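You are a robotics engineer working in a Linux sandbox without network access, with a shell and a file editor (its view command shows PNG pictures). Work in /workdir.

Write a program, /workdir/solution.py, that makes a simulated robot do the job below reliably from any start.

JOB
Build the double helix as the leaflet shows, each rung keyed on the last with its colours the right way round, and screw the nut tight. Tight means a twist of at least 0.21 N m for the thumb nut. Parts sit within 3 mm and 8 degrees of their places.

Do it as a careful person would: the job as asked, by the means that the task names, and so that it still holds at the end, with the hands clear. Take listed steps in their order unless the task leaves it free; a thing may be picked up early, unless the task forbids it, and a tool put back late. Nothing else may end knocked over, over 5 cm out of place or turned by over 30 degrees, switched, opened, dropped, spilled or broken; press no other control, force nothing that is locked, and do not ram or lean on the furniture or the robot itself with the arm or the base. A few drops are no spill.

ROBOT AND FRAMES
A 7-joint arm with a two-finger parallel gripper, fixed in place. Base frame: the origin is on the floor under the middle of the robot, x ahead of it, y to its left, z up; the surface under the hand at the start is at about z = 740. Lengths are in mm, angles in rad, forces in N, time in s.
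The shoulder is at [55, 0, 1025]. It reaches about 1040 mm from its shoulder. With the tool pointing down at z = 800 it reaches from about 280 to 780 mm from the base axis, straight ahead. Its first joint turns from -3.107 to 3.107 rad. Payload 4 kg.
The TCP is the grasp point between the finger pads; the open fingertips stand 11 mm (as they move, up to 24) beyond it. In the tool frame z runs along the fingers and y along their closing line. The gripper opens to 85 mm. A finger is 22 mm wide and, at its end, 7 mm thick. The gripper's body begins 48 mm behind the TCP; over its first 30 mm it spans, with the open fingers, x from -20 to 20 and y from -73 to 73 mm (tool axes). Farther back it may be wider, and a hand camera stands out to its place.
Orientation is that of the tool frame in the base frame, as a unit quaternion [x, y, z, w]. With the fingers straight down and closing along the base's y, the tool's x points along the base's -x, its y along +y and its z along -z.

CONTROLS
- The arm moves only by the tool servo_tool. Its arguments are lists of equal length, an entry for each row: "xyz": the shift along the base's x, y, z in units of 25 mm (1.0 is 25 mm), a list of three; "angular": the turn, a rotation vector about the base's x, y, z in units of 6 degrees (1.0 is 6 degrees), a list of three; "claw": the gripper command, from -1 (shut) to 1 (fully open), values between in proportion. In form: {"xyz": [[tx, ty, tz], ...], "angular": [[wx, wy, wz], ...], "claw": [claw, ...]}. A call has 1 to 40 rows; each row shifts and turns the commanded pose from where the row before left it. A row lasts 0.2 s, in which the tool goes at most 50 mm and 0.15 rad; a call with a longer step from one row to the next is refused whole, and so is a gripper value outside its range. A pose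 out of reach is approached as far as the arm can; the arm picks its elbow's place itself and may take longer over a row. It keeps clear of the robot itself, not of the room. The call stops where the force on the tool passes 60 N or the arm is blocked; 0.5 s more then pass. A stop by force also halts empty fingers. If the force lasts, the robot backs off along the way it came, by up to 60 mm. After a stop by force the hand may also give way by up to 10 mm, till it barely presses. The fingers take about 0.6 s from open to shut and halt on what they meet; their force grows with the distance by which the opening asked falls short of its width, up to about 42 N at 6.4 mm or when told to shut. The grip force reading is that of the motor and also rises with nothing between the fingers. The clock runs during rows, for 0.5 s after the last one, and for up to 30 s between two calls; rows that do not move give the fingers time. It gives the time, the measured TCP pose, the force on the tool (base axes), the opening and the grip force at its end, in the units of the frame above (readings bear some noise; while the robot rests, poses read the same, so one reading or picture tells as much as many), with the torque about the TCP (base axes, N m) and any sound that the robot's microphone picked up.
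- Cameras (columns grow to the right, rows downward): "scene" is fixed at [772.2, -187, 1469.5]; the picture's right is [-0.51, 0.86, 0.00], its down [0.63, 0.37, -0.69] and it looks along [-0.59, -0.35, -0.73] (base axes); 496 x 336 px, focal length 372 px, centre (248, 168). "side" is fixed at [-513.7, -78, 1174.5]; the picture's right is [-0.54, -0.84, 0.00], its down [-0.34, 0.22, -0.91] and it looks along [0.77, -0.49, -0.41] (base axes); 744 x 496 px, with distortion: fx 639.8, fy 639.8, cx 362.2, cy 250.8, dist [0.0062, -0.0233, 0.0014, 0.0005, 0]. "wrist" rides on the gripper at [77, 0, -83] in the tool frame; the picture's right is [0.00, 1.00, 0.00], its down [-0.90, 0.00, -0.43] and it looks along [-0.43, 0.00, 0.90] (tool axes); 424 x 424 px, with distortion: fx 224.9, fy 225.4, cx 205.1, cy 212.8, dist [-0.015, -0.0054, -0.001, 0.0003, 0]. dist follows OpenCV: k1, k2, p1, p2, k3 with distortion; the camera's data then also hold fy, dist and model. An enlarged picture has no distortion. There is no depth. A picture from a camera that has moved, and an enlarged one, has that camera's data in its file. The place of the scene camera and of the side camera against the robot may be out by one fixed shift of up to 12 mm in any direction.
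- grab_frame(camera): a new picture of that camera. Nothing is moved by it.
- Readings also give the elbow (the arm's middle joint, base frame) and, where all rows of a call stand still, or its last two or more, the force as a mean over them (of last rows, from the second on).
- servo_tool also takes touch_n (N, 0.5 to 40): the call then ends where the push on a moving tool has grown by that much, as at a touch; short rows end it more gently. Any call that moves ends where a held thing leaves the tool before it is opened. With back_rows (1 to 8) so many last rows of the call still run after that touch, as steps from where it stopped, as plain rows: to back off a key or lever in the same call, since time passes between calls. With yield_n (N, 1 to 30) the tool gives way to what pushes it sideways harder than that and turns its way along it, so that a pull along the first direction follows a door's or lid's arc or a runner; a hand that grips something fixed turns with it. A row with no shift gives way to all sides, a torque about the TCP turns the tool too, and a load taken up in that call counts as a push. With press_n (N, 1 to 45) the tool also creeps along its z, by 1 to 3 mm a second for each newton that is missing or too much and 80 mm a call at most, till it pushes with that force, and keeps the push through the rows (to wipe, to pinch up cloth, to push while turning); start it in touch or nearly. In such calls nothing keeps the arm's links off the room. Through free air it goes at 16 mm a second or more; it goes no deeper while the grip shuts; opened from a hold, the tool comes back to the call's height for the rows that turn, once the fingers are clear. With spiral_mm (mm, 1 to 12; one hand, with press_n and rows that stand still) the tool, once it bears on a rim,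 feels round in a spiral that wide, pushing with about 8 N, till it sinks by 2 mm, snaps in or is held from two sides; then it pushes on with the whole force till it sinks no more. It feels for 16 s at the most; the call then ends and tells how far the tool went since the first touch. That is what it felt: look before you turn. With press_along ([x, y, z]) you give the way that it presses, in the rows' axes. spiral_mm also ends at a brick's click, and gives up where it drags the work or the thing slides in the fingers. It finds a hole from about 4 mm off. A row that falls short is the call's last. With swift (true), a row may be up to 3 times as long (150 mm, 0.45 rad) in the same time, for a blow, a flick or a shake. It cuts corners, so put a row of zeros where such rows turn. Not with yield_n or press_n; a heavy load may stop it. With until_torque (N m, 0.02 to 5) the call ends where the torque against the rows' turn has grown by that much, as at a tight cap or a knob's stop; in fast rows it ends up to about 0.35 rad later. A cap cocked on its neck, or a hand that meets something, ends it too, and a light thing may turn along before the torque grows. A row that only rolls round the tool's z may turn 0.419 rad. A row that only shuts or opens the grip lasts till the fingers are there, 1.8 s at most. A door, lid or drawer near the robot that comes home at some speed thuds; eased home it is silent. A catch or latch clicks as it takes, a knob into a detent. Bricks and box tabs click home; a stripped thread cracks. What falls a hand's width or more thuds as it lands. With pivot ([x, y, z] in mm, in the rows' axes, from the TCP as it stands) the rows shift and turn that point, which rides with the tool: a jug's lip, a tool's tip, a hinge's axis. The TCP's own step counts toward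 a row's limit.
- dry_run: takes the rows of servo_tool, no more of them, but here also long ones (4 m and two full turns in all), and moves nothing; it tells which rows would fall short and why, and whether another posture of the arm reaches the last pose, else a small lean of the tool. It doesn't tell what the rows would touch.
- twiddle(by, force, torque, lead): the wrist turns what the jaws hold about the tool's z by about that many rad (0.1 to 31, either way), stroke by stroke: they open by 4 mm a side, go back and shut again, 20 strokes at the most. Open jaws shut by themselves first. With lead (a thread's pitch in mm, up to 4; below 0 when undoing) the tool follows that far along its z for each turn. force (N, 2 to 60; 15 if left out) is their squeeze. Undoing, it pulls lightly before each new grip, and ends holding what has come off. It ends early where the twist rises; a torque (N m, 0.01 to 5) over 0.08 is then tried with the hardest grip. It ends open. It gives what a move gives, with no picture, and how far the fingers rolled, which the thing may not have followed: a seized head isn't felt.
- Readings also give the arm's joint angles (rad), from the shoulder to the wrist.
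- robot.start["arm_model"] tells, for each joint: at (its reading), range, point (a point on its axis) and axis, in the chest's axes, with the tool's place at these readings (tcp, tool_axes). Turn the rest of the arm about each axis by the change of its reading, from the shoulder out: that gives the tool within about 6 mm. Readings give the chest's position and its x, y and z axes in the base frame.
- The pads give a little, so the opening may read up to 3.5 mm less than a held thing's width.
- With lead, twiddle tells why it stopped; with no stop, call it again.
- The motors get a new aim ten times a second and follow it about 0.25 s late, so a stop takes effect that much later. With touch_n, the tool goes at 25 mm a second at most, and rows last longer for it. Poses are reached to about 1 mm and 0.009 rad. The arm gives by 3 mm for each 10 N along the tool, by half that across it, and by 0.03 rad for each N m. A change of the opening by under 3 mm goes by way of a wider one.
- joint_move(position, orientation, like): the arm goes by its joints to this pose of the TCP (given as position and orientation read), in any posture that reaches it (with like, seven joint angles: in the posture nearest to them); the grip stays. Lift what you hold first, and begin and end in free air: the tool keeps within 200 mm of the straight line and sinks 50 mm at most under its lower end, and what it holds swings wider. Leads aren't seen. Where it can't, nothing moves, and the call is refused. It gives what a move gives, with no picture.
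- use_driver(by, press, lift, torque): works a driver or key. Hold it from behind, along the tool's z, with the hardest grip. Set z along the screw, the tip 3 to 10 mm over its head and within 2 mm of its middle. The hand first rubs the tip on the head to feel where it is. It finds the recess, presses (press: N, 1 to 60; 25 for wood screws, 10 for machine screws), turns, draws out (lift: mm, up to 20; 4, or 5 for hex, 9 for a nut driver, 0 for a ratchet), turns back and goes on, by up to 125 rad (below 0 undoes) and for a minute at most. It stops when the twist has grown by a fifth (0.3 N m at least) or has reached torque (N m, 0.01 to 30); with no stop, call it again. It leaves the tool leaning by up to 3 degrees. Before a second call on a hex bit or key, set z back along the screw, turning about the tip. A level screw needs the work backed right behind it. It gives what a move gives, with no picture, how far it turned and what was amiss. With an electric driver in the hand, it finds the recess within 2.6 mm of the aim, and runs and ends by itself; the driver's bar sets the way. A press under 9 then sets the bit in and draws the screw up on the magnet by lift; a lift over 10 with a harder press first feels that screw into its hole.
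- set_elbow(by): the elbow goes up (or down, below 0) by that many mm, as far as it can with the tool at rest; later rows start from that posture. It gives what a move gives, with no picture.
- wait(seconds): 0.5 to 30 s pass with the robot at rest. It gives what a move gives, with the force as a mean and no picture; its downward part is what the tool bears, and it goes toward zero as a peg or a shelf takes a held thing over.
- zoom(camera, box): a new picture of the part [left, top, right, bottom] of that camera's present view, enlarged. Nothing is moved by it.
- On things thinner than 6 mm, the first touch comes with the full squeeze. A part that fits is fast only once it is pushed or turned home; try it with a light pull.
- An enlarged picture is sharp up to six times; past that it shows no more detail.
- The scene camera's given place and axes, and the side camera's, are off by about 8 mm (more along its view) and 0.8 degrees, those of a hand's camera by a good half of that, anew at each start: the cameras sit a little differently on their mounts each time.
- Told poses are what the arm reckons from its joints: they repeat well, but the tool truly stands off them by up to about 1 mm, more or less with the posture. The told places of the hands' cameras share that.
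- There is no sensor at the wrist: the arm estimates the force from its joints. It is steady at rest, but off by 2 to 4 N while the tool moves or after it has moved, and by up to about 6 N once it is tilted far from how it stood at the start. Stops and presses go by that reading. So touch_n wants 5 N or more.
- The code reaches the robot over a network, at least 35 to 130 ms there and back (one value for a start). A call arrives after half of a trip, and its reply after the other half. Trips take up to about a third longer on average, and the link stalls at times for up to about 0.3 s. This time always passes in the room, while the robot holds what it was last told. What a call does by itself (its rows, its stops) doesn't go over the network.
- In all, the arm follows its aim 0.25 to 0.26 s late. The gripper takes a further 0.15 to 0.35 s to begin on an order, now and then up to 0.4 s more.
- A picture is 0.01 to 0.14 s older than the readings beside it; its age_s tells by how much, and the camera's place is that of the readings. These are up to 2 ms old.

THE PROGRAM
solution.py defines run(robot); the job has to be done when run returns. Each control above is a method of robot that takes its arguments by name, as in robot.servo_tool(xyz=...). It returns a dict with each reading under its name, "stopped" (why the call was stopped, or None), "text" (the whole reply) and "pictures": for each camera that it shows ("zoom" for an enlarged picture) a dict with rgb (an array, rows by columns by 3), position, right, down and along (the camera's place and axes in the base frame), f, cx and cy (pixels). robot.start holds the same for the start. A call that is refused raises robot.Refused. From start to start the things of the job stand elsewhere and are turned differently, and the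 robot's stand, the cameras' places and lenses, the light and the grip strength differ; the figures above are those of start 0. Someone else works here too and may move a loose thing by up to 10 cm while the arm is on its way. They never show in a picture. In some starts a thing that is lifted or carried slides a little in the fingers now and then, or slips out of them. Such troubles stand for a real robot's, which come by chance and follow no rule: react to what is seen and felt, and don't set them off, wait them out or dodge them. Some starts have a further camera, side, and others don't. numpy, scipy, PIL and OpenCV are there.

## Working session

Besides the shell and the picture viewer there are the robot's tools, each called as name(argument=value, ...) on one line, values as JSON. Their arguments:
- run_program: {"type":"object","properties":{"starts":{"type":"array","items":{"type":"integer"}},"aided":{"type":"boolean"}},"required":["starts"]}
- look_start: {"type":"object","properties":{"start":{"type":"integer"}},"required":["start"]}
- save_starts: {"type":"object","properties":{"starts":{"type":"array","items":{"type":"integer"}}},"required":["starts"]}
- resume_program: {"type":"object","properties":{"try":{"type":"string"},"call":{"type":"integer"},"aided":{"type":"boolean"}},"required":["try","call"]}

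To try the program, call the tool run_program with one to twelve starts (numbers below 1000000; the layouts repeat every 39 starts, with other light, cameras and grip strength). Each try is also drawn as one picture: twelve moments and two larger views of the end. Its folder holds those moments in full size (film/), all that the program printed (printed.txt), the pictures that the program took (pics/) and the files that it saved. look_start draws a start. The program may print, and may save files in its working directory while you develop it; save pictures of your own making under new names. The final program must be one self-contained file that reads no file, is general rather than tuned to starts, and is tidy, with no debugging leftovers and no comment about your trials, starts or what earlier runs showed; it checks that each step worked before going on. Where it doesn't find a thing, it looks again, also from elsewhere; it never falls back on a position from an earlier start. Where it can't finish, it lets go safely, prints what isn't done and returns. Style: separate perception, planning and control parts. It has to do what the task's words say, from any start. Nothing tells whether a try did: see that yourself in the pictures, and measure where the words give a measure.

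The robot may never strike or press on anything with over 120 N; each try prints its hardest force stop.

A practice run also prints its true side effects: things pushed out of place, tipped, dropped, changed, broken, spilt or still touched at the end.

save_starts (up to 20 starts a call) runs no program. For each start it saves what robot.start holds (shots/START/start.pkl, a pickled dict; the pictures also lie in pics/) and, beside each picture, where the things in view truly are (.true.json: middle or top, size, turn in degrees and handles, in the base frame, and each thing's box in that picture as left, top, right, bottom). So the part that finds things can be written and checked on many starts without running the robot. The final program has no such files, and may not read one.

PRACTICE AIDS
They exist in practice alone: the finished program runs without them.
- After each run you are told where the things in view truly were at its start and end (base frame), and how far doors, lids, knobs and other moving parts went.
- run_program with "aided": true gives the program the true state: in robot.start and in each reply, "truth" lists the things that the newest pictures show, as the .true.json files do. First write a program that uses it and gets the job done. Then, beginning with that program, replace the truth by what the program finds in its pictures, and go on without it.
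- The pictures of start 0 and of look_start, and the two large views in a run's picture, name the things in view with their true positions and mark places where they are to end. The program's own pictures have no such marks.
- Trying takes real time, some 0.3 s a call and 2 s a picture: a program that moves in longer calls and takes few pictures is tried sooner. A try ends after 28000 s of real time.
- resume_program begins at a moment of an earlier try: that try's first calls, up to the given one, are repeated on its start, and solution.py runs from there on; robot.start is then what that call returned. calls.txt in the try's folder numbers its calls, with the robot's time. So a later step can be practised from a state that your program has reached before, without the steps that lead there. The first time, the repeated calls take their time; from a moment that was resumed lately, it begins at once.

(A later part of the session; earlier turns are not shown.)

run_program(starts=[0,1,2,3,4,6,7,8,9,10,11,12])

```text
start 0: the program ran to its end; ended at 703 s after 497 calls; force stops 0; side effects: none; picture: runs/044_start0/film.png
truly, at the start (base frame, mm): helix stand middle [178.0, -559.0, 847.0], turned -75.0 degrees; red and yellow rung middle [282.0, -351.0, 752.0], turned 82.0 degrees; green and blue rung middle [-152.0, -507.0, 752.0], turned -149.0 degrees; red and yellow rung middle [23.0, -546.0, 753.0], turned -89.0 degrees; green and blue rung middle [550.0, -512.0, 753.0], turned -75.0 degrees; green and blue rung middle [176.0, -363.0, 753.0], turned -20.0 degrees; red and yellow rung middle [311.0, -576.0, 753.0], turned 95.0 degrees; green and blue rung middle [18.0, -367.0, 753.0], turned 120.0 degrees; red and yellow rung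 middle [-46.0, -586.0, 753.0], turned -98.0 degrees; red and yellow rung middle [402.0, -553.0, 753.0], turned -86.0 degrees; green and blue rung middle [417.0, -370.0, 753.0], turned -81.0 degrees; thumb nut middle [375.0, -681.0, 749.0], turned 58.0 degrees; helix leaflet middle [68.0, -816.0, 873.0], turned 166.0 degrees
truly, at the end (base frame, mm): helix stand middle [178.0, -559.0, 847.0], turned -75.0 degrees; red and yellow rung middle [282.0, -351.0, 752.0], turned 82.0 degrees; green and blue rung middle [-152.0, -507.0, 752.0], turned -149.0 degrees; red and yellow rung middle [23.0, -546.0, 753.0], turned -89.0 degrees; green and blue rung middle [550.0, -512.0, 753.0], turned -75.0 degrees; green and blue rung middle [161.0, -423.0, 753.0], turned 156.0 degrees; red and yellow rung middle [296.0, -483.0, 753.0], turned -32.0 degrees; green and blue rung middle [18.0, -367.0, 753.0], turned 120.0 degrees; red and yellow rung middle [-46.0, -586.0, 753.0], turned -98.0 degrees; red and yellow rung middle [402.0, -553.0, 753.0], turned -86.0 degrees; green and blue rung middle [429.0, -406.0, 753.0], turned 127.0 degrees; thumb nut middle [375.0, -681.0, 749.0], turned 58.0 degrees; helix leaflet middle [68.0, -816.0, 873.0], turned 166.0 degrees
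Setback the fingers did not close on the green and blue rung

start 1: the program ran to its end; ended at 1354 s after 828 calls; force stops 0; side effects: hx rung on the floor; picture: runs/044_start1/film.png
truly, at the start (base frame, mm): helix stand middle [77.0, -396.0, 847.0], turned 87.0 degrees; red and yellow rung middle [213.0, -369.0, 753.0], turned -94.0 degrees; green and blue rung middle [-213.0, -458.0, 753.0], turned 91.0 degrees; red and yellow rung middle [-12.0, -562.0, 753.0], turned -99.0 degrees; green and blue rung middle [423.0, -351.0, 752.0], turned -135.0 degrees; green and blue rung middle [-54.0, -400.0, 753.0], turned -86.0 degrees; red and yellow rung middle [162.0, -567.0, 753.0], turned 89.0 degrees; green and blue rung middle [-131.0, -355.0, 753.0], turned 101.0 degrees; red and yellow rung middle [-102.0, -558.0, 753.0], turned -100.0 degrees; red and yellow rung middle [286.0, -539.0, 753.0], turned -77.0 degrees; green and blue rung middle [312.0, -389.0, 753.0], turned -105.0 degrees; thumb nut middle [361.0, -494.0, 749.0], turned -55.0 degrees
truly, at the end (base frame, mm): helix stand middle [77.0, -396.0, 847.0], turned 87.0 degrees; red and yellow rung middle [166.0, -373.0, 753.0], turned -57.0 degrees; green and blue rung middle [-213.0, -458.0, 753.0], turned 91.0 degrees; red and yellow rung middle [-12.0, -562.0, 753.0], turned -99.0 degrees; green and blue rung middle [399.0, -379.0, 752.0], turned 91.0 degrees; green and blue rung middle [-58.0, -383.0, 753.0], turned -112.0 degrees; red and yellow rung middle [162.0, -567.0, 753.0], turned 89.0 degrees; green and blue rung middle [-131.0, -355.0, 753.0], turned 101.0 degrees; red and yellow rung middle [-102.0, -558.0, 753.0], turned -100.0 degrees; red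 and yellow rung middle [248.0, -482.0, 755.0], turned -21.0 degrees; green and blue rung middle [299.0, -84.0, 12.0], turned 70.0 degrees; thumb nut middle [361.0, -494.0, 749.0], turned -55.0 degrees; short thermometer middle [635.0, -607.0, 848.0], turned 180.0 degrees; short thermometer middle [638.0, -670.0, 848.0], turned 180.0 degrees; drilled block middle [635.0, -640.0, 762.0], turned -180.0 degrees; small white disc middle [715.0, -565.0, 750.0], turned -40.0 degrees

start 2: the program ran to its end; ended at 730 s after 500 calls; force stops 0; side effects: none; picture: runs/044_start2/film.png
truly, at the start (base frame, mm): helix stand middle [184.0, -646.0, 847.0], turned 4.0 degrees; red and yellow rung middle [209.0, -478.0, 753.0], turned -109.0 degrees; green and blue rung middle [-133.0, -615.0, 753.0], turned 58.0 degrees; red and yellow rung middle [37.0, -647.0, 753.0], turned -104.0 degrees; green and blue rung middle [477.0, -543.0, 752.0], turned -102.0 degrees; green and blue rung middle [59.0, -500.0, 753.0], turned -103.0 degrees; red and yellow rung middle [307.0, -634.0, 753.0], turned 81.0 degrees; green and blue rung middle [-67.0, -471.0, 753.0], turned 101.0 degrees; red and yellow rung middle [-40.0, -650.0, 753.0], turned -93.0 degrees; red and yellow rung middle [387.0, -654.0, 753.0], turned -84.0 degrees; green and blue rung middle [319.0, -474.0, 753.0], turned -76.0 degrees; thumb nut middle [469.0, -712.0, 749.0], turned 24.0 degrees
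truly, at the end (base frame, mm): helix stand middle [184.0, -646.0, 847.0], turned 4.0 degrees; red and yellow rung middle [208.0, -477.0, 753.0], turned -111.0 degrees; green and blue rung middle [122.0, -490.0, 752.0], turned 92.0 degrees; red and yellow rung middle [37.0, -647.0, 753.0], turned -104.0 degrees; green and blue rung middle [477.0, -543.0, 752.0], turned -102.0 degrees; green and blue rung middle [264.0, -526.0, 752.0], turned -28.0 degrees; red and yellow rung middle [308.0, -634.0, 753.0], turned 78.0 degrees; green and blue rung middle [-67.0, -471.0, 753.0], turned 101.0 degrees; red and yellow rung middle [-40.0, -650.0, 753.0], turned -93.0 degrees; red and yellow rung middle [387.0, -654.0, 753.0], turned -84.0 degrees; green and blue rung middle [319.0, -474.0, 753.0], turned -76.0 degrees; thumb nut middle [469.0, -712.0, 749.0], turned 24.0 degrees; helix leaflet middle [106.0, -861.0, 873.0], turned -175.0 degrees

start 3: the program ran to its end; ended at 698 s after 492 calls; force stops 0; side effects: none; picture: runs/044_start3/film.png
truly, at the start (base frame, mm): helix stand middle [122.0, -459.0, 847.0], turned -97.0 degrees; red and yellow rung middle [258.0, -404.0, 753.0], turned -76.0 degrees; green and blue rung middle [-201.0, -480.0, 752.0], turned 167.0 degrees; red and yellow rung middle [49.0, -670.0, 753.0], turned -82.0 degrees; green and blue rung middle [415.0, -447.0, 753.0], turned 101.0 degrees; green and blue rung middle [-21.0, -444.0, 753.0], turned -84.0 degrees; red and yellow rung middle [153.0, -669.0, 753.0], turned 119.0 degrees; green and blue rung middle [-91.0, -424.0, 753.0], turned 86.0 degrees; red and yellow rung middle [-80.0, -641.0, 753.0], turned -118.0 degrees; red and yellow rung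 middle [331.0, -651.0, 753.0], turned -70.0 degrees; green and blue rung middle [331.0, -497.0, 753.0], turned -89.0 degrees; thumb nut middle [453.0, -573.0, 749.0], turned 29.0 degrees
truly, at the end (base frame, mm): helix stand middle [122.0, -459.0, 847.0], turned -97.0 degrees; red and yellow rung middle [254.0, -402.0, 753.0], turned -71.0 degrees; green and blue rung middle [-201.0, -480.0, 752.0], turned 167.0 degrees; red and yellow rung middle [49.0, -670.0, 753.0], turned -82.0 degrees; green and blue rung middle [424.0, -455.0, 753.0], turned 58.0 degrees; green and blue rung middle [-72.0, -511.0, 753.0], turned -111.0 degrees; red and yellow rung middle [153.0, -669.0, 753.0], turned 119.0 degrees; green and blue rung middle [-91.0, -424.0, 753.0], turned 81.0 degrees; red and yellow rung middle [-80.0, -641.0, 753.0], turned -118.0 degrees; red and yellow rung middle [331.0, -651.0, 753.0], turned -70.0 degrees; green and blue rung middle [389.0, -384.0, 753.0], turned -169.0 degrees; thumb nut middle [453.0, -573.0, 749.0], turned 29.0 degrees
Setback the fingers have closed: the green and blue rung is out of them
Setback the fingers have closed: the blue and green rung is out of them

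start 4: the program ran to its end; ended at 640 s after 435 calls; force stops 0; side effects: none; picture: runs/044_start4/film.png
truly, at the start (base frame, mm): helix stand middle [554.0, -394.0, 847.0], turned -39.0 degrees; red and yellow rung middle [529.0, -177.0, 753.0], turned -43.0 degrees; green and blue rung middle [239.0, -538.0, 752.0], turned -38.0 degrees; red and yellow rung middle [433.0, -464.0, 753.0], turned -47.0 degrees; green and blue rung middle [677.0, -35.0, 753.0], turned 115.0 degrees; green and blue rung middle [372.0, -334.0, 753.0], turned -10.0 degrees; red and yellow rung middle [660.0, -321.0, 753.0], turned 133.0 degrees; green and blue rung middle [246.0, -404.0, 753.0], turned 145.0 degrees; red and yellow rung middle [368.0, -508.0, 753.0], turned -33.0 degrees; red and yellow rung middle [712.0, -215.0, 753.0], turned -26.0 degrees; green and blue rung middle [574.0, -118.0, 753.0], turned -45.0 degrees; thumb nut middle [770.0, -85.0, 749.0], turned 115.0 degrees
truly, at the end (base frame, mm): helix stand middle [554.0, -394.0, 847.0], turned -39.0 degrees; red and yellow rung middle [494.0, -218.0, 753.0], turned 1.0 degrees; green and blue rung middle [428.0, -288.0, 753.0], turned 0.0 degrees; red and yellow rung middle [433.0, -464.0, 753.0], turned -47.0 degrees; green and blue rung middle [677.0, -35.0, 753.0], turned 115.0 degrees; green and blue rung middle [372.0, -334.0, 753.0], turned -10.0 degrees; red and yellow rung middle [589.0, -275.0, 753.0], turned 6.0 degrees; green and blue rung middle [246.0, -404.0, 753.0], turned 145.0 degrees; red and yellow rung middle [368.0, -508.0, 753.0], turned -33.0 degrees; red and yellow rung middle [712.0, -215.0, 753.0], turned -26.0 degrees; green and blue rung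 middle [598.0, -170.0, 753.0], turned 123.0 degrees; thumb nut middle [770.0, -85.0, 749.0], turned 115.0 degrees; helix leaflet middle [825.0, -477.0, 873.0], turned -149.0 degrees; short thermometer middle [984.0, -15.0, 848.0], turned -135.0 degrees
Setback the fingers have closed: the red and yellow rung is out of them
Setback the green and blue rung is not seen in the fingers
Setback the fingers have closed: the green and blue rung is out of them

start 6: the program ran to its end; ended at 712 s after 511 calls; force stops 0; side effects: none; picture: runs/044_start6/film.png
truly, at the start (base frame, mm): helix stand middle [216.0, -550.0, 847.0], turned -83.0 degrees; red and yellow rung middle [251.0, -364.0, 753.0], turned -57.0 degrees; green and blue rung middle [-90.0, -483.0, 753.0], turned 114.0 degrees; red and yellow rung middle [81.0, -534.0, 753.0], turned -97.0 degrees; green and blue rung middle [510.0, -392.0, 753.0], turned 92.0 degrees; green and blue rung middle [143.0, -395.0, 753.0], turned -90.0 degrees; red and yellow rung middle [351.0, -498.0, 753.0], turned 94.0 degrees; green and blue rung middle [45.0, -365.0, 753.0], turned 66.0 degrees; red and yellow rung middle [-3.0, -553.0, 753.0], turned -90.0 degrees; red and yellow rung middle [474.0, -560.0, 753.0], turned -119.0 degrees; green and blue rung middle [379.0, -354.0, 753.0], turned -108.0 degrees; thumb nut middle [589.0, -460.0, 749.0], turned -137.0 degrees
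truly, at the end (base frame, mm): helix stand middle [216.0, -550.0, 847.0], turned -83.0 degrees; red and yellow rung middle [280.0, -386.0, 753.0], turned -86.0 degrees; green and blue rung middle [-90.0, -483.0, 753.0], turned 114.0 degrees; red and yellow rung middle [58.0, -551.0, 753.0], turned -89.0 degrees; green and blue rung middle [510.0, -392.0, 753.0], turned 92.0 degrees; green and blue rung middle [100.0, -302.0, 756.0], turned -150.0 degrees; red and yellow rung middle [351.0, -498.0, 753.0], turned 94.0 degrees; green and blue rung middle [45.0, -364.0, 753.0], turned 68.0 degrees; red and yellow rung middle [-3.0, -553.0, 753.0], turned -90.0 degrees; red and yellow rung middle [474.0, -560.0, 753.0], turned -119.0 degrees; green and blue rung middle [159.0, -413.0, 753.0], turned 166.0 degrees; thumb nut middle [589.0, -460.0, 749.0], turned -137.0 degrees; helix leaflet middle [330.0, -794.0, 873.0], turned -165.0 degrees
Setback the fingers have closed: the green and blue rung is out of them

start 7: the program ran to its end; ended at 625 s after 446 calls; force stops 0; side effects: hx rung is still touched; picture: runs/044_start7/film.png
truly, at the start (base frame, mm): helix stand middle [168.0, -537.0, 847.0], turned -170.0 degrees; red and yellow rung middle [312.0, -459.0, 753.0], turned -93.0 degrees; green and blue rung middle [-163.0, -547.0, 753.0], turned 89.0 degrees; red and yellow rung middle [40.0, -602.0, 753.0], turned -100.0 degrees; green and blue rung middle [519.0, -477.0, 753.0], turned 119.0 degrees; green and blue rung middle [40.0, -441.0, 753.0], turned -94.0 degrees; red and yellow rung middle [302.0, -601.0, 753.0], turned 83.0 degrees; green and blue rung middle [-70.0, -410.0, 753.0], turned 64.0 degrees;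 red and yellow rung middle [-38.0, -721.0, 753.0], turned -88.0 degrees; red and yellow rung middle [376.0, -594.0, 753.0], turned -95.0 degrees; green and blue rung middle [388.0, -409.0, 753.0], turned -78.0 degrees; thumb nut middle [556.0, -591.0, 749.0], turned 103.0 degrees; helix leaflet middle [284.0, -801.0, 873.0], turned 173.0 degrees
truly, at the end (base frame, mm): helix stand middle [168.0, -538.0, 847.0], turned -169.0 degrees; red and yellow rung middle [-142.0, -598.0, 802.0], turned 99.0 degrees; green and blue rung middle [-163.0, -547.0, 753.0], turned 89.0 degrees; red and yellow rung middle [40.0, -602.0, 753.0], turned -100.0 degrees; green and blue rung middle [519.0, -477.0, 753.0], turned 119.0 degrees; green and blue rung middle [53.0, -413.0, 753.0], turned 140.0 degrees; red and yellow rung middle [302.0, -601.0, 753.0], turned 83.0 degrees; green and blue rung middle [-70.0, -410.0, 753.0], turned 64.0 degrees; red and yellow rung middle [-38.0, -721.0, 753.0], turned -88.0 degrees; red and yellow rung middle [376.0, -594.0, 753.0], turned -95.0 degrees; green and blue rung middle [389.0, -409.0, 753.0], turned -78.0 degrees; thumb nut middle [556.0, -591.0, 749.0], turned 103.0 degrees
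Setback there is no clear way for the hand
Setback there is no clear way for the hand

start 8: the program ran to its end; ended at 740 s after 507 calls; force stops 0; side effects: none; picture: runs/044_start8/film.png
truly, at the start (base frame, mm): helix stand middle [233.0, -564.0, 847.0], turned -178.0 degrees; red and yellow rung middle [265.0, -413.0, 753.0], turned -98.0 degrees; green and blue rung middle [-80.0, -447.0, 753.0], turned 115.0 degrees; red and yellow rung middle [93.0, -615.0, 753.0], turned -85.0 degrees; green and blue rung middle [539.0, -511.0, 753.0], turned 99.0 degrees; green and blue rung middle [99.0, -421.0, 753.0], turned -107.0 degrees; red and yellow rung middle [357.0, -567.0, 753.0], turned 90.0 degrees; green and blue rung middle [20.0, -467.0, 753.0], turned 86.0 degrees; red and yellow rung middle [13.0, -606.0, 753.0], turned -87.0 degrees; red and yellow rung middle [471.0, -656.0, 753.0], turned -71.0 degrees; green and blue rung middle [363.0, -432.0, 753.0], turned -77.0 degrees; thumb nut middle [385.0, -699.0, 749.0], turned -143.0 degrees
truly, at the end (base frame, mm): helix stand middle [233.0, -564.0, 847.0], turned -178.0 degrees; red and yellow rung middle [265.0, -413.0, 753.0], turned -98.0 degrees; green and blue rung middle [-80.0, -447.0, 753.0], turned 115.0 degrees; red and yellow rung middle [93.0, -615.0, 753.0], turned -85.0 degrees; green and blue rung middle [158.0, -487.0, 753.0], turned 62.0 degrees; green and blue rung middle [115.0, -447.0, 753.0], turned -121.0 degrees; red and yellow rung middle [342.0, -582.0, 753.0], turned 93.0 degrees; green and blue rung middle [20.0, -467.0, 753.0], turned 86.0 degrees; red and yellow rung middle [13.0, -606.0, 753.0], turned -87.0 degrees; red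 and yellow rung middle [471.0, -656.0, 753.0], turned -71.0 degrees; green and blue rung middle [415.0, -482.0, 753.0], turned 128.0 degrees; thumb nut middle [385.0, -699.0, 749.0], turned -143.0 degrees; short thermometer middle [785.0, -657.0, 848.0], turned 180.0 degrees; short thermometer middle [788.0, -720.0, 848.0], turned 180.0 degrees

start 9: the program ran to its end; ended at 644 s after 472 calls; force stops 0; side effects: none; picture: runs/044_start9/film.png
truly, at the start (base frame, mm): helix stand middle [462.0, -352.0, 847.0], turned -140.0 degrees; red and yellow rung middle [392.0, -189.0, 753.0], turned -59.0 degrees; green and blue rung middle [192.0, -502.0, 752.0], turned -43.0 degrees; red and yellow rung middle [391.0, -445.0, 753.0], turned -45.0 degrees; green and blue rung middle [686.0, -97.0, 753.0], turned 145.0 degrees; green and blue rung middle [282.0, -311.0, 753.0], turned -54.0 degrees; red and yellow rung middle [551.0, -262.0, 753.0], turned 129.0 degrees; green and blue rung middle [225.0, -388.0, 753.0], turned 112.0 degrees; red and yellow rung middle [351.0, -552.0, 753.0], turned -55.0 degrees; red and yellow rung middle [639.0, -206.0, 753.0], turned -34.0 degrees; green and blue rung middle [521.0, -76.0, 753.0], turned -88.0 degrees; thumb nut middle [644.0, 1.0, 749.0], turned 31.0 degrees; helix leaflet middle [651.0, -443.0, 873.0], turned -135.0 degrees
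truly, at the end (base frame, mm): helix stand middle [462.0, -352.0, 847.0], turned -140.0 degrees; red and yellow rung middle [392.0, -189.0, 753.0], turned -59.0 degrees; green and blue rung middle [197.0, -503.0, 753.0], turned -28.0 degrees; red and yellow rung middle [391.0, -445.0, 753.0], turned -45.0 degrees; green and blue rung middle [686.0, -97.0, 753.0], turned 145.0 degrees; green and blue rung middle [286.0, -328.0, 753.0], turned -163.0 degrees; red and yellow rung middle [551.0, -262.0, 753.0], turned 129.0 degrees; green and blue rung middle [225.0, -388.0, 753.0], turned 112.0 degrees; red and yellow rung middle [351.0, -552.0, 753.0], turned -55.0 degrees; red and yellow rung middle [639.0, -206.0, 753.0], turned -34.0 degrees; green and blue rung middle [521.0, -76.0, 753.0], turned -88.0 degrees; thumb nut middle [644.0, 1.0, 749.0], turned 31.0 degrees
Setback the fingers did not close on the green and blue rung

start 10: the program ran to its end; ended at 639 s after 435 calls; force stops 0; side effects: none; picture: runs/044_start10/film.png
truly, at the start (base frame, mm): helix stand middle [501.0, -393.0, 847.0], turned -37.0 degrees; red and yellow rung middle [475.0, -190.0, 752.0], turned -49.0 degrees; green and blue rung middle [314.0, -651.0, 752.0], turned 144.0 degrees; red and yellow rung middle [419.0, -491.0, 753.0], turned -56.0 degrees; green and blue rung middle [657.0, -116.0, 753.0], turned 174.0 degrees; green and blue rung middle [320.0, -334.0, 753.0], turned -76.0 degrees; red and yellow rung middle [582.0, -290.0, 753.0], turned 122.0 degrees; green and blue rung middle [214.0, -461.0, 753.0], turned 124.0 degrees; red and yellow rung middle [404.0, -628.0, 753.0], turned -38.0 degrees; red and yellow rung middle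 [720.0, -276.0, 753.0], turned -27.0 degrees; green and blue rung middle [522.0, -131.0, 753.0], turned -55.0 degrees; thumb nut middle [794.0, -208.0, 749.0], turned -138.0 degrees
truly, at the end (base frame, mm): helix stand middle [506.0, -390.0, 847.0], turned -38.0 degrees; red and yellow rung middle [493.0, -176.0, 753.0], turned -120.0 degrees; green and blue rung middle [660.0, -176.0, 753.0], turned 174.0 degrees; red and yellow rung middle [419.0, -491.0, 753.0], turned -56.0 degrees; green and blue rung middle [657.0, -116.0, 753.0], turned 174.0 degrees; green and blue rung middle [319.0, -411.0, 753.0], turned -9.0 degrees; red and yellow rung middle [394.0, -315.0, 753.0], turned 10.0 degrees; green and blue rung middle [214.0, -461.0, 753.0], turned 124.0 degrees; red and yellow rung middle [404.0, -628.0, 753.0], turned -38.0 degrees; red and yellow rung middle [720.0, -276.0, 753.0], turned -27.0 degrees; green and blue rung middle [565.0, -256.0, 753.0], turned 31.0 degrees; thumb nut middle [794.0, -208.0, 749.0], turned -138.0 degrees; helix leaflet middle [764.0, -524.0, 873.0], turned -144.0 degrees
Setback the green and blue rung is not seen in the fingers
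Setback the fingers have closed: the green and blue rung is out of them
Setback the fingers have closed: the red and yellow rung is out of them

start 11: the program ran to its end; ended at 818 s after 557 calls; force stops 0; side effects: none; picture: runs/044_start11/film.png
truly, at the start (base frame, mm): helix stand middle [133.0, -528.0, 847.0], turned -82.0 degrees; red and yellow rung middle [260.0, -540.0, 753.0], turned -91.0 degrees; green and blue rung middle [-186.0, -631.0, 753.0], turned 82.0 degrees; red and yellow rung middle [41.0, -716.0, 752.0], turned -164.0 degrees; green and blue rung middle [433.0, -581.0, 753.0], turned 94.0 degrees; green and blue rung middle [-7.0, -535.0, 753.0], turned -71.0 degrees; red and yellow rung middle [258.0, -684.0, 753.0], turned 90.0 degrees; green and blue rung middle [-116.0, -548.0, 753.0], turned 91.0 degrees; red and yellow rung middle [-95.0, -690.0, 753.0], turned -86.0 degrees; red and yellow rung middle [334.0, -765.0, 753.0], turned -94.0 degrees; green and blue rung middle [349.0, -506.0, 753.0], turned -107.0 degrees; thumb nut middle [473.0, -691.0, 749.0], turned 108.0 degrees
truly, at the end (base frame, mm): helix stand middle [133.0, -528.0, 847.0], turned -82.0 degrees; red and yellow rung middle [260.0, -540.0, 753.0], turned -91.0 degrees; green and blue rung middle [-170.0, -625.0, 753.0], turned -87.0 degrees; red and yellow rung middle [41.0, -716.0, 752.0], turned -164.0 degrees; green and blue rung middle [187.0, -690.0, 753.0], turned 92.0 degrees; green and blue rung middle [-82.0, -634.0, 753.0], turned 126.0 degrees; red and yellow rung middle [239.0, -687.0, 753.0], turned 97.0 degrees; green and blue rung middle [418.0, -704.0, 753.0], turned 119.0 degrees; red and yellow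 rung middle [-96.0, -697.0, 752.0], turned -70.0 degrees; red and yellow rung middle [334.0, -765.0, 753.0], turned -94.0 degrees; green and blue rung middle [394.0, -562.0, 753.0], turned 154.0 degrees; thumb nut middle [473.0, -691.0, 749.0], turned 108.0 degrees; helix leaflet middle [51.0, -885.0, 873.0], turned 176.0 degrees
Setback the fingers have closed: the green and blue rung is out of them
Setback the hand did not get where it was sent
Setback the fingers have closed: the green and blue rung is out of them

start 12: the program ran to its end; ended at 706 s after 483 calls; force stops 0; side effects: none; picture: runs/044_start12/film.png
truly, at the start (base frame, mm): helix stand middle [181.0, -592.0, 847.0], turned 101.0 degrees; red and yellow rung middle [258.0, -414.0, 753.0], turned -117.0 degrees; green and blue rung middle [-116.0, -464.0, 752.0], turned 79.0 degrees; red and yellow rung middle [44.0, -574.0, 753.0], turned -82.0 degrees; green and blue rung middle [458.0, -426.0, 753.0], turned 87.0 degrees; green and blue rung middle [58.0, -433.0, 752.0], turned -175.0 degrees; red and yellow rung middle [307.0, -607.0, 753.0], turned 87.0 degrees; green and blue rung middle [-44.0, -445.0, 753.0], turned 91.0 degrees; red and yellow rung middle [-44.0, -644.0, 753.0], turned -88.0 degrees; red and yellow rung middle [399.0, -581.0, 753.0], turned -91.0 degrees; green and blue rung middle [362.0, -397.0, 753.0], turned -91.0 degrees; thumb nut middle [462.0, -584.0, 749.0], turned -179.0 degrees
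truly, at the end (base frame, mm): helix stand middle [181.0, -592.0, 847.0], turned 101.0 degrees; red and yellow rung middle [224.0, -437.0, 753.0], turned -72.0 degrees; green and blue rung middle [-116.0, -464.0, 752.0], turned 79.0 degrees; red and yellow rung middle [44.0, -574.0, 753.0], turned -82.0 degrees; green and blue rung middle [458.0, -426.0, 753.0], turned 87.0 degrees; green and blue rung middle [124.0, -456.0, 752.0], turned -116.0 degrees; red and yellow rung middle [315.0, -523.0, 753.0], turned -32.0 degrees; green and blue rung middle [-45.0, -445.0, 753.0], turned 91.0 degrees; red and yellow rung middle [-44.0, -644.0, 753.0], turned -88.0 degrees; red and yellow rung middle [399.0, -581.0, 753.0], turned -91.0 degrees; green and blue rung middle [393.0, -380.0, 753.0], turned -89.0 degrees; thumb nut middle [462.0, -584.0, 749.0], turned -179.0 degrees
Setback the fingers did not close on the green and blue rung
```

```bash
cd /workdir && cp final_v1.py solution.py; for d in runs/044_start*; do echo "== $d"; grep -a "CYCLE\|Setback\|!!" $d/trace.txt | grep -av "!!.*push on\|!!.*touch" | sed -E 's/^.*(CYCLE|Setback)/\1/' | cut -c1-135; done
```

```text
== runs/044_start0
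Setback the fingers did not close on the green and blue rung
CYCLE to side from 0 let go 63 com 16.9 to 0 moved 11 <-20.9 0.2 38.1|-0.5 19.9 -0.2> 
CYCLE to side from 0 let go 62 com 17.2 to 0 moved 16 <-21.8 0.1 37.6|-0.3 19.6 0.3> 
CYCLE to side from 0 let go 63 com 16.9 to 0 moved 15 <-21.5 0.5 38.2|-0.7 20.0 -0.4> 
CYCLE to side from 0 let go 42 com 16.7 to 0 moved 6 <-19.9 -0.4 38.4|-0.1 19.8 0.2> 
CYCLE to side from 0 let go 42 com 16.9 to 0 moved 6 <-21.0 0.1 38.1|-0.4 19.9 0.0> 
CYCLE to side from 0 let go 42 com 17.1 to 0 moved 10 <-21.3 -0.2 38.9|-0.4 20.0 -0.1> 
CYCLE to side from 0 let go 42 com 17.1 to 0 moved 14 <-21.5 -0.1 39.1|-0.5 19.9 -0.2> 
CYCLE to side from 0 let go 42 com 16.9 to 0 moved 9 <-20.9 -0.3 38.4|0.3 19.9 0.3> 
CYCLE to side from 0 let go 62 com 17.2 to 0 moved 18 <-21.2 -0.4 39.1|-0.1 19.8 0.2> 
CYCLE to side from 0 let go 42 com 16.8 to 0 moved 3 <-20.9 0.1 38.9|-0.4 19.8 0.0> 
CYCLE to side from 0 let go 42 com 17.0 to 0 moved 7 <-20.9 0.1 37.9|-0.3 19.5 0.3> 
CYCLE to side from 0 let go 42 com 16.5 to 0 moved 21 <-21.1 -0.6 38.5|-0.3 20.0 -0.2> 
CYCLE to side from 0 let go 42 com 17.1 to 0 moved 3 <-21.3 -0.2 38.6|-0.5 20.1 -0.3> 
== runs/044_start1
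CYCLE to side from 0 let go 63 com 16.9 to 0 moved 17 <-21.3 0.1 37.5|-0.4 19.9 -0.3> 
CYCLE to side from 0 let go 62 com 16.9 to 0 moved 16 <-20.7 -0.1 38.7|-0.3 19.9 -0.2> 
CYCLE to side from 0 let go 42 com 16.9 to 0 moved 8 <-20.9 -0.1 38.8|-0.5 19.9 0.0> 
CYCLE to side from 0 let go 42 com 16.6 to 0 moved 13 <-21.3 0.2 39.0|-0.1 19.5 -0.1> 
CYCLE to side from 0 let go 62 com 16.7 to 0 moved 17 <-21.1 -0.2 38.1|-0.1 19.7 -0.2> 
CYCLE to side from 0 let go 62 com 16.8 to 0 moved 20 <-20.1 -0.9 38.6|-0.3 19.6 0.1> 
CYCLE to side from 0 let go 62 com 17.0 to 0 moved 22 <-21.8 -0.1 38.2|-0.1 19.7 0.1> 
CYCLE to side from 0 let go 42 com 17.1 to 0 moved 18 <-21.6 0.2 38.2|-0.6 19.8 -0.3> 
!! t435 <336.8 -207.7 1036.5|0.0 -20.2 -36.7> e[-0.1 -0.2  0.9] F[1.4, 0.6, -0.8] o20.8 j[ 1.3 -0.8  1.   2.1  1.   1.4 -1.1]  ['heard:
CYCLE to side from 0 let go 62 com 17.1 to 0 moved 86 <-20.8 0.2 38.1|-0.2 20.0 -0.3> missing
CYCLE to side from 0 let go 62 com 16.8 to 0 moved 46 <-21.1 0.4 38.3|-0.2 20.1 -0.1> missing
CYCLE to side from 0 let go 63 com 17.3 to 0 moved 18 <-20.8 0.3 38.4|-0.4 19.5 -0.4> missing
CYCLE to side from 0 let go 62 com 17.1 to 156 moved 69 <-22.2 -0.2 38.2|-0.3 19.8 0.2> missing
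CYCLE mid from 156 let go 117 com 20.1 to 156 moved 24 <-28.5 -0.1 20.7|-1.1 19.2 -1.0> missing
CYCLE to side from 0 let go 62 com 17.4 to 87 moved 16 <-20.3 -0.3 38.1|-0.1 19.9 -0.1> missing
== runs/044_start10
CYCLE to side from 0 let go 62 com 17.1 to 0 moved 13 <-21.5 -0.3 38.6|0.1 19.6 0.0> 
Setback the green and blue rung is not seen in the fingers
!! t133 <336.2 -400.0 798.9|0.1 19.9 -26.2> e[-13.5 -23.5 -24.5] F[0.9, 0.3, 0.2] o0.0 j[-1.   0.9 -0.1  1.3  0.3  1.2  0.3] stopped in
Setback the fingers have closed: the green and blue rung is out of them
CYCLE to side from 0 let go 62 com 17.1 to 0 moved 11 <-21.1 0.5 37.7|-0.3 19.8 -0.5> 
CYCLE to side from 0 let go 62 com 16.9 to 0 moved 12 <-20.7 -0.2 39.4|0.1 20.0 -0.1> 
CYCLE to side from 0 let go 62 com 17.5 to 0 moved 18 <-21.6 0.1 38.6|-0.2 19.9 -0.2> 
CYCLE to side from 0 let go 62 com 28.3 to 0 moved 10 <-21.1 -0.1 38.2|-0.4 20.0 0.0> 
CYCLE to side from 0 let go 62 com 23.8 to 0 moved 14 <-21.0 0.1 38.3|-0.4 20.1 0.1> 
CYCLE to side from 0 let go 63 com 18.9 to 0 moved 22 <-21.7 0.3 39.0|-1.3 20.3 0.1> 
CYCLE to side from 0 let go 42 com 16.7 to 0 moved 8 <-21.1 0.1 39.0|-0.0 19.9 -0.1> 
CYCLE to side from 0 let go 42 com 17.0 to 0 moved 12 <-21.1 0.0 38.3|-0.2 20.1 -0.1> 
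CYCLE to side from 0 let go 42 com 16.9 to 0 moved 3 <-20.9 0.1 37.8|-0.3 20.0 -0.3> 
CYCLE to side from 0 let go 42 com 16.7 to 0 moved 7 <-22.2 -0.0 39.0|-0.3 19.9 -0.3> 
Setback the fingers have closed: the red and yellow rung is out of them
== runs/044_start11
CYCLE to side from 0 let go 62 com 16.7 to 0 moved 18 <-21.5 0.2 38.6|0.2 19.6 0.1> 
CYCLE to side from 0 let go 62 com 16.9 to 0 moved 33 <-21.5 0.1 38.2|-0.1 19.9 0.3> 
CYCLE to side from 0 let go 61 com 26.4 to 0 moved 10 <-9.9 0.7 50.6|-1.7 39.8 -1.0> 
CYCLE to side from 0 let go 67 com 19.0 to 0 moved 19 <-20.7 -0.0 37.9|-0.0 19.7 -0.1> 
CYCLE to side from 0 let go 42 com 16.5 to 0 moved 12 <-20.8 0.3 38.7|-0.2 19.8 -0.4> 
!! t355 <-181.2 -597.9 918.5|-0.0 20.1 82.3> e[-386.7   96.     0.4] F[-0.4, -0.2, -0.2] o0.0 j[-1.5  0.8  0.9  1.4 -0.9  1.  -2.3] sto
Setback the fingers have closed: the green and blue rung is out of them
Setback the hand did not get where it was sent
CYCLE to side from 0 let go 42 com 16.8 to 0 moved 9 <-21.6 0.3 38.6|-0.0 19.9 0.2> 
CYCLE to side from 0 let go 42 com 16.6 to 0 moved 14 <-21.2 -0.0 38.3|-0.0 19.9 -0.1> 
CYCLE to side from 0 let go 23 com 14.2 to 0 moved 2 <-21.2 -0.2 38.9|0.2 20.1 0.3> 
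CYCLE to side from 0 let go 42 com 16.8 to 0 moved 6 <-21.1 0.5 39.1|-0.5 20.0 0.0> 
Setback the fingers have closed: the green and blue rung is out of them
CYCLE to side from 0 let go 62 com 16.6 to 0 moved 17 <-21.1 0.1 38.3|0.3 20.0 0.1> 
!! t798 <122.3 -461.2 1034.1|-0.2 -20.1 -82.7> e[-0.5  0.1 -0.9] F[-1.1, -1.2, 0.5] o20.8 j[-1.4  0.2  0.   1.8  0.   0.8 -0. ]  ['hear
CYCLE to side from 0 let go 62 com 16.6 to 0 moved 114 <-21.3 -0.0 37.7|0.0 19.7 0.0> 
== runs/044_start12
CYCLE to side from 0 let go 62 com 17.1 to 0 moved 19 <-20.2 0.4 37.8|0.2 19.8 -0.4> 
CYCLE to side from 0 let go 62 com 17.0 to 0 moved 20 <-21.4 -0.1 38.4|0.1 19.6 0.1> 
CYCLE to side from 0 let go 62 com 17.0 to 0 moved 36 <-21.0 -0.1 38.7|-0.2 19.7 -0.2> 
CYCLE to side from 0 let go 23 com 14.6 to 0 moved 1 <-21.3 0.1 38.3|-0.2 19.8 -0.1> 
CYCLE to side from 0 let go 24 com 14.7 to 0 moved 4 <-21.9 -0.1 39.2|-0.1 20.0 0.3> 
Setback the fingers did not close on the green and blue rung
CYCLE to side from 0 let go 63 com 17.2 to 0 moved 19 <-20.9 0.1 37.6|-0.2 19.9 0.3> 
CYCLE to side from 0 let go 63 com 16.7 to 156 moved 83 <-20.4 0.5 38.5|-0.2 19.9 0.1> 
CYCLE low from 156 let go 120 com 17.9 to 156 moved 4 <-20.2 -0.8 41.0|1.1 48.8 1.4> 
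CYCLE high from 156 let go 83 com 38.8 to 156 moved 33 <-17.4 0.3 34.8|-0.8 57.4 -1.1> 
CYCLE low from 156 let go 118 com 18.9 to 156 moved 22 <-28.8 1.1 20.7|-1.6 19.7 -1.8> 
CYCLE high from 156 let go 94 com 38.5 to 156 moved 63 <24.1 0.3 29.3|-0.2 39.8 180.0> 
CYCLE low from 156 let go 117 com 19.1 to 156 moved 5 <27.7 -0.4 7.8|0.0 -0.1 179.6> 
CYCLE low from 156 let go 115 com 20.8 to 156 moved 4 <28.6 0.4 21.4|0.1 19.9 -179.8> 
== runs/044_start2
CYCLE to side from 0 let go 62 com 17.3 to 0 moved 12 <-20.6 0.2 38.4|0.0 19.5 -0.2> 
CYCLE to side from 0 let go 63 com 17.1 to 0 moved 20 <-21.1 0.1 38.9|-0.4 20.0 -0.1> 
CYCLE to side from 0 let go 62 com 17.3 to 0 moved 19 <-21.2 -0.2 38.8|0.0 19.8 0.2> 
CYCLE to side from 0 let go 62 com 17.3 to 0 moved 17 <-21.2 -0.1 38.5|0.0 20.0 -0.2> 
CYCLE to side from 0 let go 62 com 17.5 none <-22.4 -0.2 38.8|-0.0 19.8 0.4> missing
CYCLE to side from 0 let go 63 com 17.1 to 86 moved 17 <-21.1 0.3 38.2|-0.8 20.2 -0.1> 
CYCLE to back from 86 let go 150 com 17.7 to 156 moved 7 <-25.8 10.6 31.8|88.7 16.0 0.2> 
CYCLE high from 156 let go 107 com 36.5 to 156 moved 11 <-28.5 0.1 20.9|-0.4 19.8 -0.4> 
CYCLE high from 156 let go 105 com 36.1 to 156 moved 26 <28.6 -0.2 19.6|1.0 20.6 -179.7> 
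CYCLE high from 156 let go 106 com 37.1 to 156 moved 31 <-27.9 1.0 20.0|-1.7 18.6 -2.2> 
CYCLE low from 156 let go 116 com 19.3 to 156 moved 20 <28.1 0.2 7.9|0.3 -0.0 179.8> 
CYCLE mid from 156 let go 117 com 19.0 to 156 moved 22 <-28.0 -0.1 7.0|0.4 -0.4 0.0> 
CYCLE mid from 156 let go 118 com 19.8 to 156 moved 10 <27.6 0.5 7.7|-1.2 -0.2 -179.9> 
CYCLE mid from 156 let go 115 com 20.8 to 156 moved 20 <29.4 -0.0 21.7|0.0 20.0 -180.0> 
== runs/044_start3
CYCLE to side from 0 let go 63 com 16.4 to 0 moved 14 <-21.4 0.0 38.4|-0.2 19.7 0.1> 
CYCLE to side from 0 let go 63 com 16.6 to 0 moved 17 <-21.8 -0.1 38.5|-0.1 20.1 0.3> 
CYCLE to side from 0 let go 62 com 16.6 to 0 moved 11 <-21.7 0.0 38.7|-0.2 19.6 -0.1> 
Setback the fingers have closed: the green and blue rung is out of them
CYCLE to side from 0 let go 62 com 17.1 to 156 moved 69 <-21.9 -0.1 38.8|-0.5 19.8 -0.4> 
CYCLE high from 156 let go 106 com 36.6 to 156 moved 11 <-28.7 0.4 18.7|0.0 20.1 -0.0> 
CYCLE high from 156 let go 106 com 36.3 to 156 moved 43 <28.9 0.2 19.7|0.1 20.0 179.7> 
CYCLE low from 156 let go 117 com 18.9 to 156 moved 22 <27.2 0.3 7.6|0.2 -0.0 179.8> 
CYCLE high from 156 let go 116 com 38.4 to 86 moved 43 <-26.6 0.2 6.8|0.5 -0.5 -0.0> 
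CYCLE to back from 86 let go 153 com 17.4 to 156 moved 3 <-25.7 8.6 31.5|89.7 15.3 2.3> 
CYCLE high from 156 let go 106 com 37.2 to 156 moved 19 <-27.5 0.1 17.9|0.2 20.0 -0.3> 
CYCLE high from 156 let go 106 com 36.8 to 156 moved 25 <28.0 0.3 21.7|-1.2 19.7 179.9> 
CYCLE high from 156 let go 105 com 38.1 to 156 moved 39 <-28.3 1.1 20.4|-1.6 19.6 -1.7> 
!! t697 <332.5 -424.8 855.2|-34.5 4.8 -144.5> e[  7.1 -19.5   0.8] F[-1.0, 0.7, 0.3] o0.0 j[-0.8  1.2  0.8  0.8 -0.6  2.  -1.2] stopped
Setback the fingers have closed: the blue and green rung is out of them
== runs/044_start4
CYCLE to side from 0 let go 62 com 17.1 to 0 moved 17 <-21.2 -0.1 38.3|0.0 20.2 0.1> 
CYCLE to side from 0 let go 63 com 17.0 to 0 moved 15 <-20.2 -0.0 39.0|-0.7 20.0 -0.3> 
Setback the fingers have closed: the red and yellow rung is out of them
CYCLE to side from 0 let go 63 com 17.7 to 0 moved 8 <-21.0 0.0 39.0|-0.1 19.6 0.4> 
CYCLE to side from 0 let go 63 com 17.4 to 0 moved 17 <-21.6 -0.4 38.8|-0.2 19.8 0.3> 
CYCLE to side from 0 let go 63 com 17.2 to 0 moved 13 <-21.4 -0.0 38.4|-0.5 19.7 0.2> 
Setback the green and blue rung is not seen in the fingers
!! t352 <457.7 -261.1 799.3|0.1 20.0 14.9> e[ -9.5  -7.3 -24.7] F[0.1, 0.6, 0.8] o0.0 j[ 2.1 -1.3  1.8  1.5  1.2  1.7 -0.1] stopped in 
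Setback the fingers have closed: the green and blue rung is out of them
CYCLE to side from 0 let go 63 com 17.4 to 0 moved 58 <-21.3 0.1 38.2|-0.5 19.8 -0.0> 
CYCLE to side from 0 let go 63 com 17.1 to 0 moved 20 <-21.1 0.1 38.3|-0.1 19.9 0.1> 
CYCLE to side from 0 let go 42 com 16.8 to 0 moved 4 <-21.2 -0.0 38.2|-0.8 20.0 0.1> 
CYCLE to side from 0 let go 42 com 17.0 to 0 moved 4 <-21.5 0.4 37.7|-0.5 20.1 -0.3> 
CYCLE to side from 0 let go 42 com 17.1 to 0 moved 9 <-21.2 -0.0 39.2|-0.3 19.6 0.4> 
CYCLE to side from 0 let go 42 com 16.9 to 0 moved 5 <-21.5 -0.6 38.1|0.3 19.9 0.5> 
== runs/044_start6
CYCLE to side from 0 let go 42 com 16.6 to 0 moved 18 <-21.1 0.1 38.8|0.0 20.0 0.3> 
CYCLE to side from 0 let go 63 com 16.9 to 0 moved 19 <-21.1 -0.2 38.2|0.1 20.1 0.7> 
CYCLE to side from 0 let go 62 com 17.1 to 0 moved 17 <-21.3 0.2 38.1|0.0 19.5 0.6> 
CYCLE to side from 0 let go 42 com 16.8 to 0 moved 6 <-21.7 0.1 38.9|-0.0 19.9 -0.1> 
CYCLE to side from 0 let go 43 com 16.8 to 0 moved 5 <-20.8 0.4 39.0|-0.6 20.0 0.3> 
CYCLE to side from 0 let go 42 com 16.9 to 0 moved 5 <-20.9 -0.1 38.5|-0.4 20.3 0.4> 
CYCLE to side from 0 let go 42 com 16.9 to 0 moved 11 <-21.7 0.6 38.2|-0.4 19.9 0.0> 
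CYCLE to side from 0 let go 63 com 16.9 to 0 moved 13 <-21.5 -0.1 38.6|-0.2 19.8 0.8> 
CYCLE to side from 0 let go 62 com 17.4 to 0 moved 48 <-21.0 -0.3 37.4|0.1 19.5 0.5> 
CYCLE to side from 0 let go 62 com 17.2 to 0 moved 44 <-21.6 0.3 38.7|0.2 19.6 0.1> 
!! t517 <141.1 -417.2 823.7|-36.3 7.6 -176.3> e[ 0.5 -8.4 -2.2] F[0.9, 2.0, 1.8] o0.0 j[ 1.4 -1.   2.6  1.2  0.2  1.6 -1.8] stopped in 
Setback the fingers have closed: the green and blue rung is out of them
CYCLE to side from 0 let go 62 com 17.2 to 3 moved 22 <-21.3 -0.0 38.0|-0.1 19.8 0.5> 
CYCLE to back from 3 let go 63 com 17.0 to 3 moved 25 <-20.9 0.1 40.2|-0.3 19.8 0.3> 
CYCLE to back from 3 let go 63 com 17.0 to 0 moved 107 <-21.0 0.1 40.7|-0.6 20.1 0.5> missing
== runs/044_start7
CYCLE to side from 0 let go 62 com 16.4 to 0 moved 24 <-21.3 0.2 38.5|-0.0 19.9 0.5> 
CYCLE to side from 0 let go 63 com 16.9 to 0 moved 28 <-21.5 -0.1 38.5|-0.1 20.0 -0.0> 
CYCLE to side from 0 let go 62 com 17.2 to 0 moved 18 <-20.5 0.0 38.6|0.3 19.6 0.3> 
CYCLE to side from 0 let go 63 com 16.6 to 0 moved 18 <-20.8 0.2 38.0|0.1 19.9 0.2> 
CYCLE to side from 0 let go 64 com 17.8 to 0 moved 38 <-21.5 0.0 38.0|-0.6 20.0 -0.3> 
CYCLE to side from 0 let go 63 com 17.4 to 0 moved 22 <-21.4 0.1 39.4|-0.5 20.0 -0.5> 
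CYCLE to side from 0 let go 63 com 17.0 to 0 moved 17 <-20.8 0.0 38.5|-0.2 19.8 -0.1> 
CYCLE to side from 0 let go 63 com 17.3 to 0 moved 17 <-21.1 0.3 38.6|-0.3 19.8 -0.3> 
CYCLE to side from 0 let go 62 com 17.5 to 0 moved 22 <-21.2 0.1 38.9|0.0 20.0 -0.2> 
CYCLE to side from 0 let go 62 com 17.5 to 156 moved 96 <-21.4 0.1 38.8|0.1 20.0 0.1> 
CYCLE mid from 156 let go 115 com 21.1 to 156 moved 21 <-29.0 0.7 20.1|-0.9 18.8 -0.9> 
CYCLE mid from 156 let go 117 com 34.8 to 156 moved 30 <27.2 0.1 8.8|0.2 0.1 179.9> 
Setback there is no clear way for the hand
Setback there is no clear way for the hand
== runs/044_start8
CYCLE to side from 0 let go 42 com 16.6 to 0 moved 11 <-21.7 0.3 37.9|0.1 19.8 -0.2> 
CYCLE to side from 0 let go 63 com 17.5 to 0 moved 19 <-21.7 0.1 38.3|-0.4 20.0 -0.1> 
CYCLE to side from 0 let go 23 com 14.6 to 0 moved 3 <-21.8 0.4 38.4|-0.6 20.0 -0.1> 
CYCLE to side from 0 let go 42 com 16.9 to 0 moved 5 <-21.6 0.3 38.3|0.2 19.6 0.2> 
CYCLE to side from 0 let go 23 com 14.7 to 0 moved 3 <-21.5 0.3 39.0|-0.5 20.0 -0.2> 
CYCLE to side from 0 let go 24 com 14.7 to 0 moved 2 <-21.6 0.5 38.3|-0.5 20.0 0.2> 
CYCLE to side from 0 let go 23 com 14.8 to 0 moved 1 <-21.6 0.7 38.0|-0.4 19.7 -0.4> 
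CYCLE to side from 0 let go 23 com 14.8 to 0 moved 2 <-21.4 0.3 38.8|-0.2 19.9 0.1> 
CYCLE to side from 0 let go 23 com 15.1 to 0 moved 2 <-21.3 0.6 38.1|-0.5 19.9 -0.1> 
CYCLE to side from 0 let go 23 com 15.2 to 0 moved 2 <-21.9 -0.0 37.7|0.2 19.8 0.4> 
CYCLE to side from 0 let go 23 com 14.9 to 0 moved 4 <-22.1 0.1 38.0|-0.0 19.8 0.1> 
CYCLE to side from 0 let go 23 com 14.7 to 0 moved 3 <-21.2 0.3 39.2|0.1 20.0 0.2> 
CYCLE to side from 0 let go 63 com 17.1 to 0 moved 21 <-21.4 0.3 39.0|-0.8 19.8 -0.6> 
CYCLE to side from 0 let go 63 com 17.2 to 0 moved 17 <-21.0 0.4 38.4|-0.5 19.8 -0.4> 
== runs/044_start9
CYCLE to side from 0 let go 62 com 17.1 to 0 moved 16 <-21.4 0.3 37.5|-0.1 19.8 0.1> 
CYCLE to side from 0 let go 63 com 17.4 to 0 moved 24 <-21.0 -0.1 38.1|-0.4 19.8 0.1> 
CYCLE to side from 0 let go 63 com 17.6 to 0 moved 22 <-20.9 0.0 38.0|-0.3 20.0 -0.3> 
Setback the fingers did not close on the green and blue rung
CYCLE to side from 0 let go 42 com 16.7 to 0 moved 13 <-21.5 -0.1 39.0|-0.0 19.7 0.2> 
CYCLE to side from 0 let go 42 com 16.8 to 0 moved 13 <-20.9 0.3 38.9|-0.2 20.0 -0.1> 
CYCLE to side from 0 let go 42 com 16.4 to 0 moved 5 <-21.4 0.2 38.9|0.1 19.9 0.4> 
CYCLE to side from 0 let go 42 com 16.9 to 0 moved 18 <-22.2 0.0 37.7|-0.1 19.7 0.2> 
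CYCLE to side from 0 let go 42 com 16.7 to 0 moved 5 <-20.5 0.0 36.8|-0.5 20.1 -0.1> 
CYCLE to side from 0 let go 42 com 16.8 to 0 moved 10 <-21.0 0.1 38.0|-0.2 20.1 -0.4> 
CYCLE to side from 0 let go 23 com 14.3 to 0 moved 2 <-21.5 0.4 38.6|0.0 20.1 -0.3> 
CYCLE to side from 0 let go 23 com 14.6 to 0 moved 2 <-21.0 -0.2 38.8|0.3 19.8 0.4> 
CYCLE to side from 0 let go 42 com 16.5 to 0 moved 7 <-21.0 0.0 38.2|-0.2 20.3 0.3> 
CYCLE to side from 0 let go 42 com 16.4 to 0 moved 13 <-20.6 -0.1 38.5|-0.0 20.0 0.1> 
```

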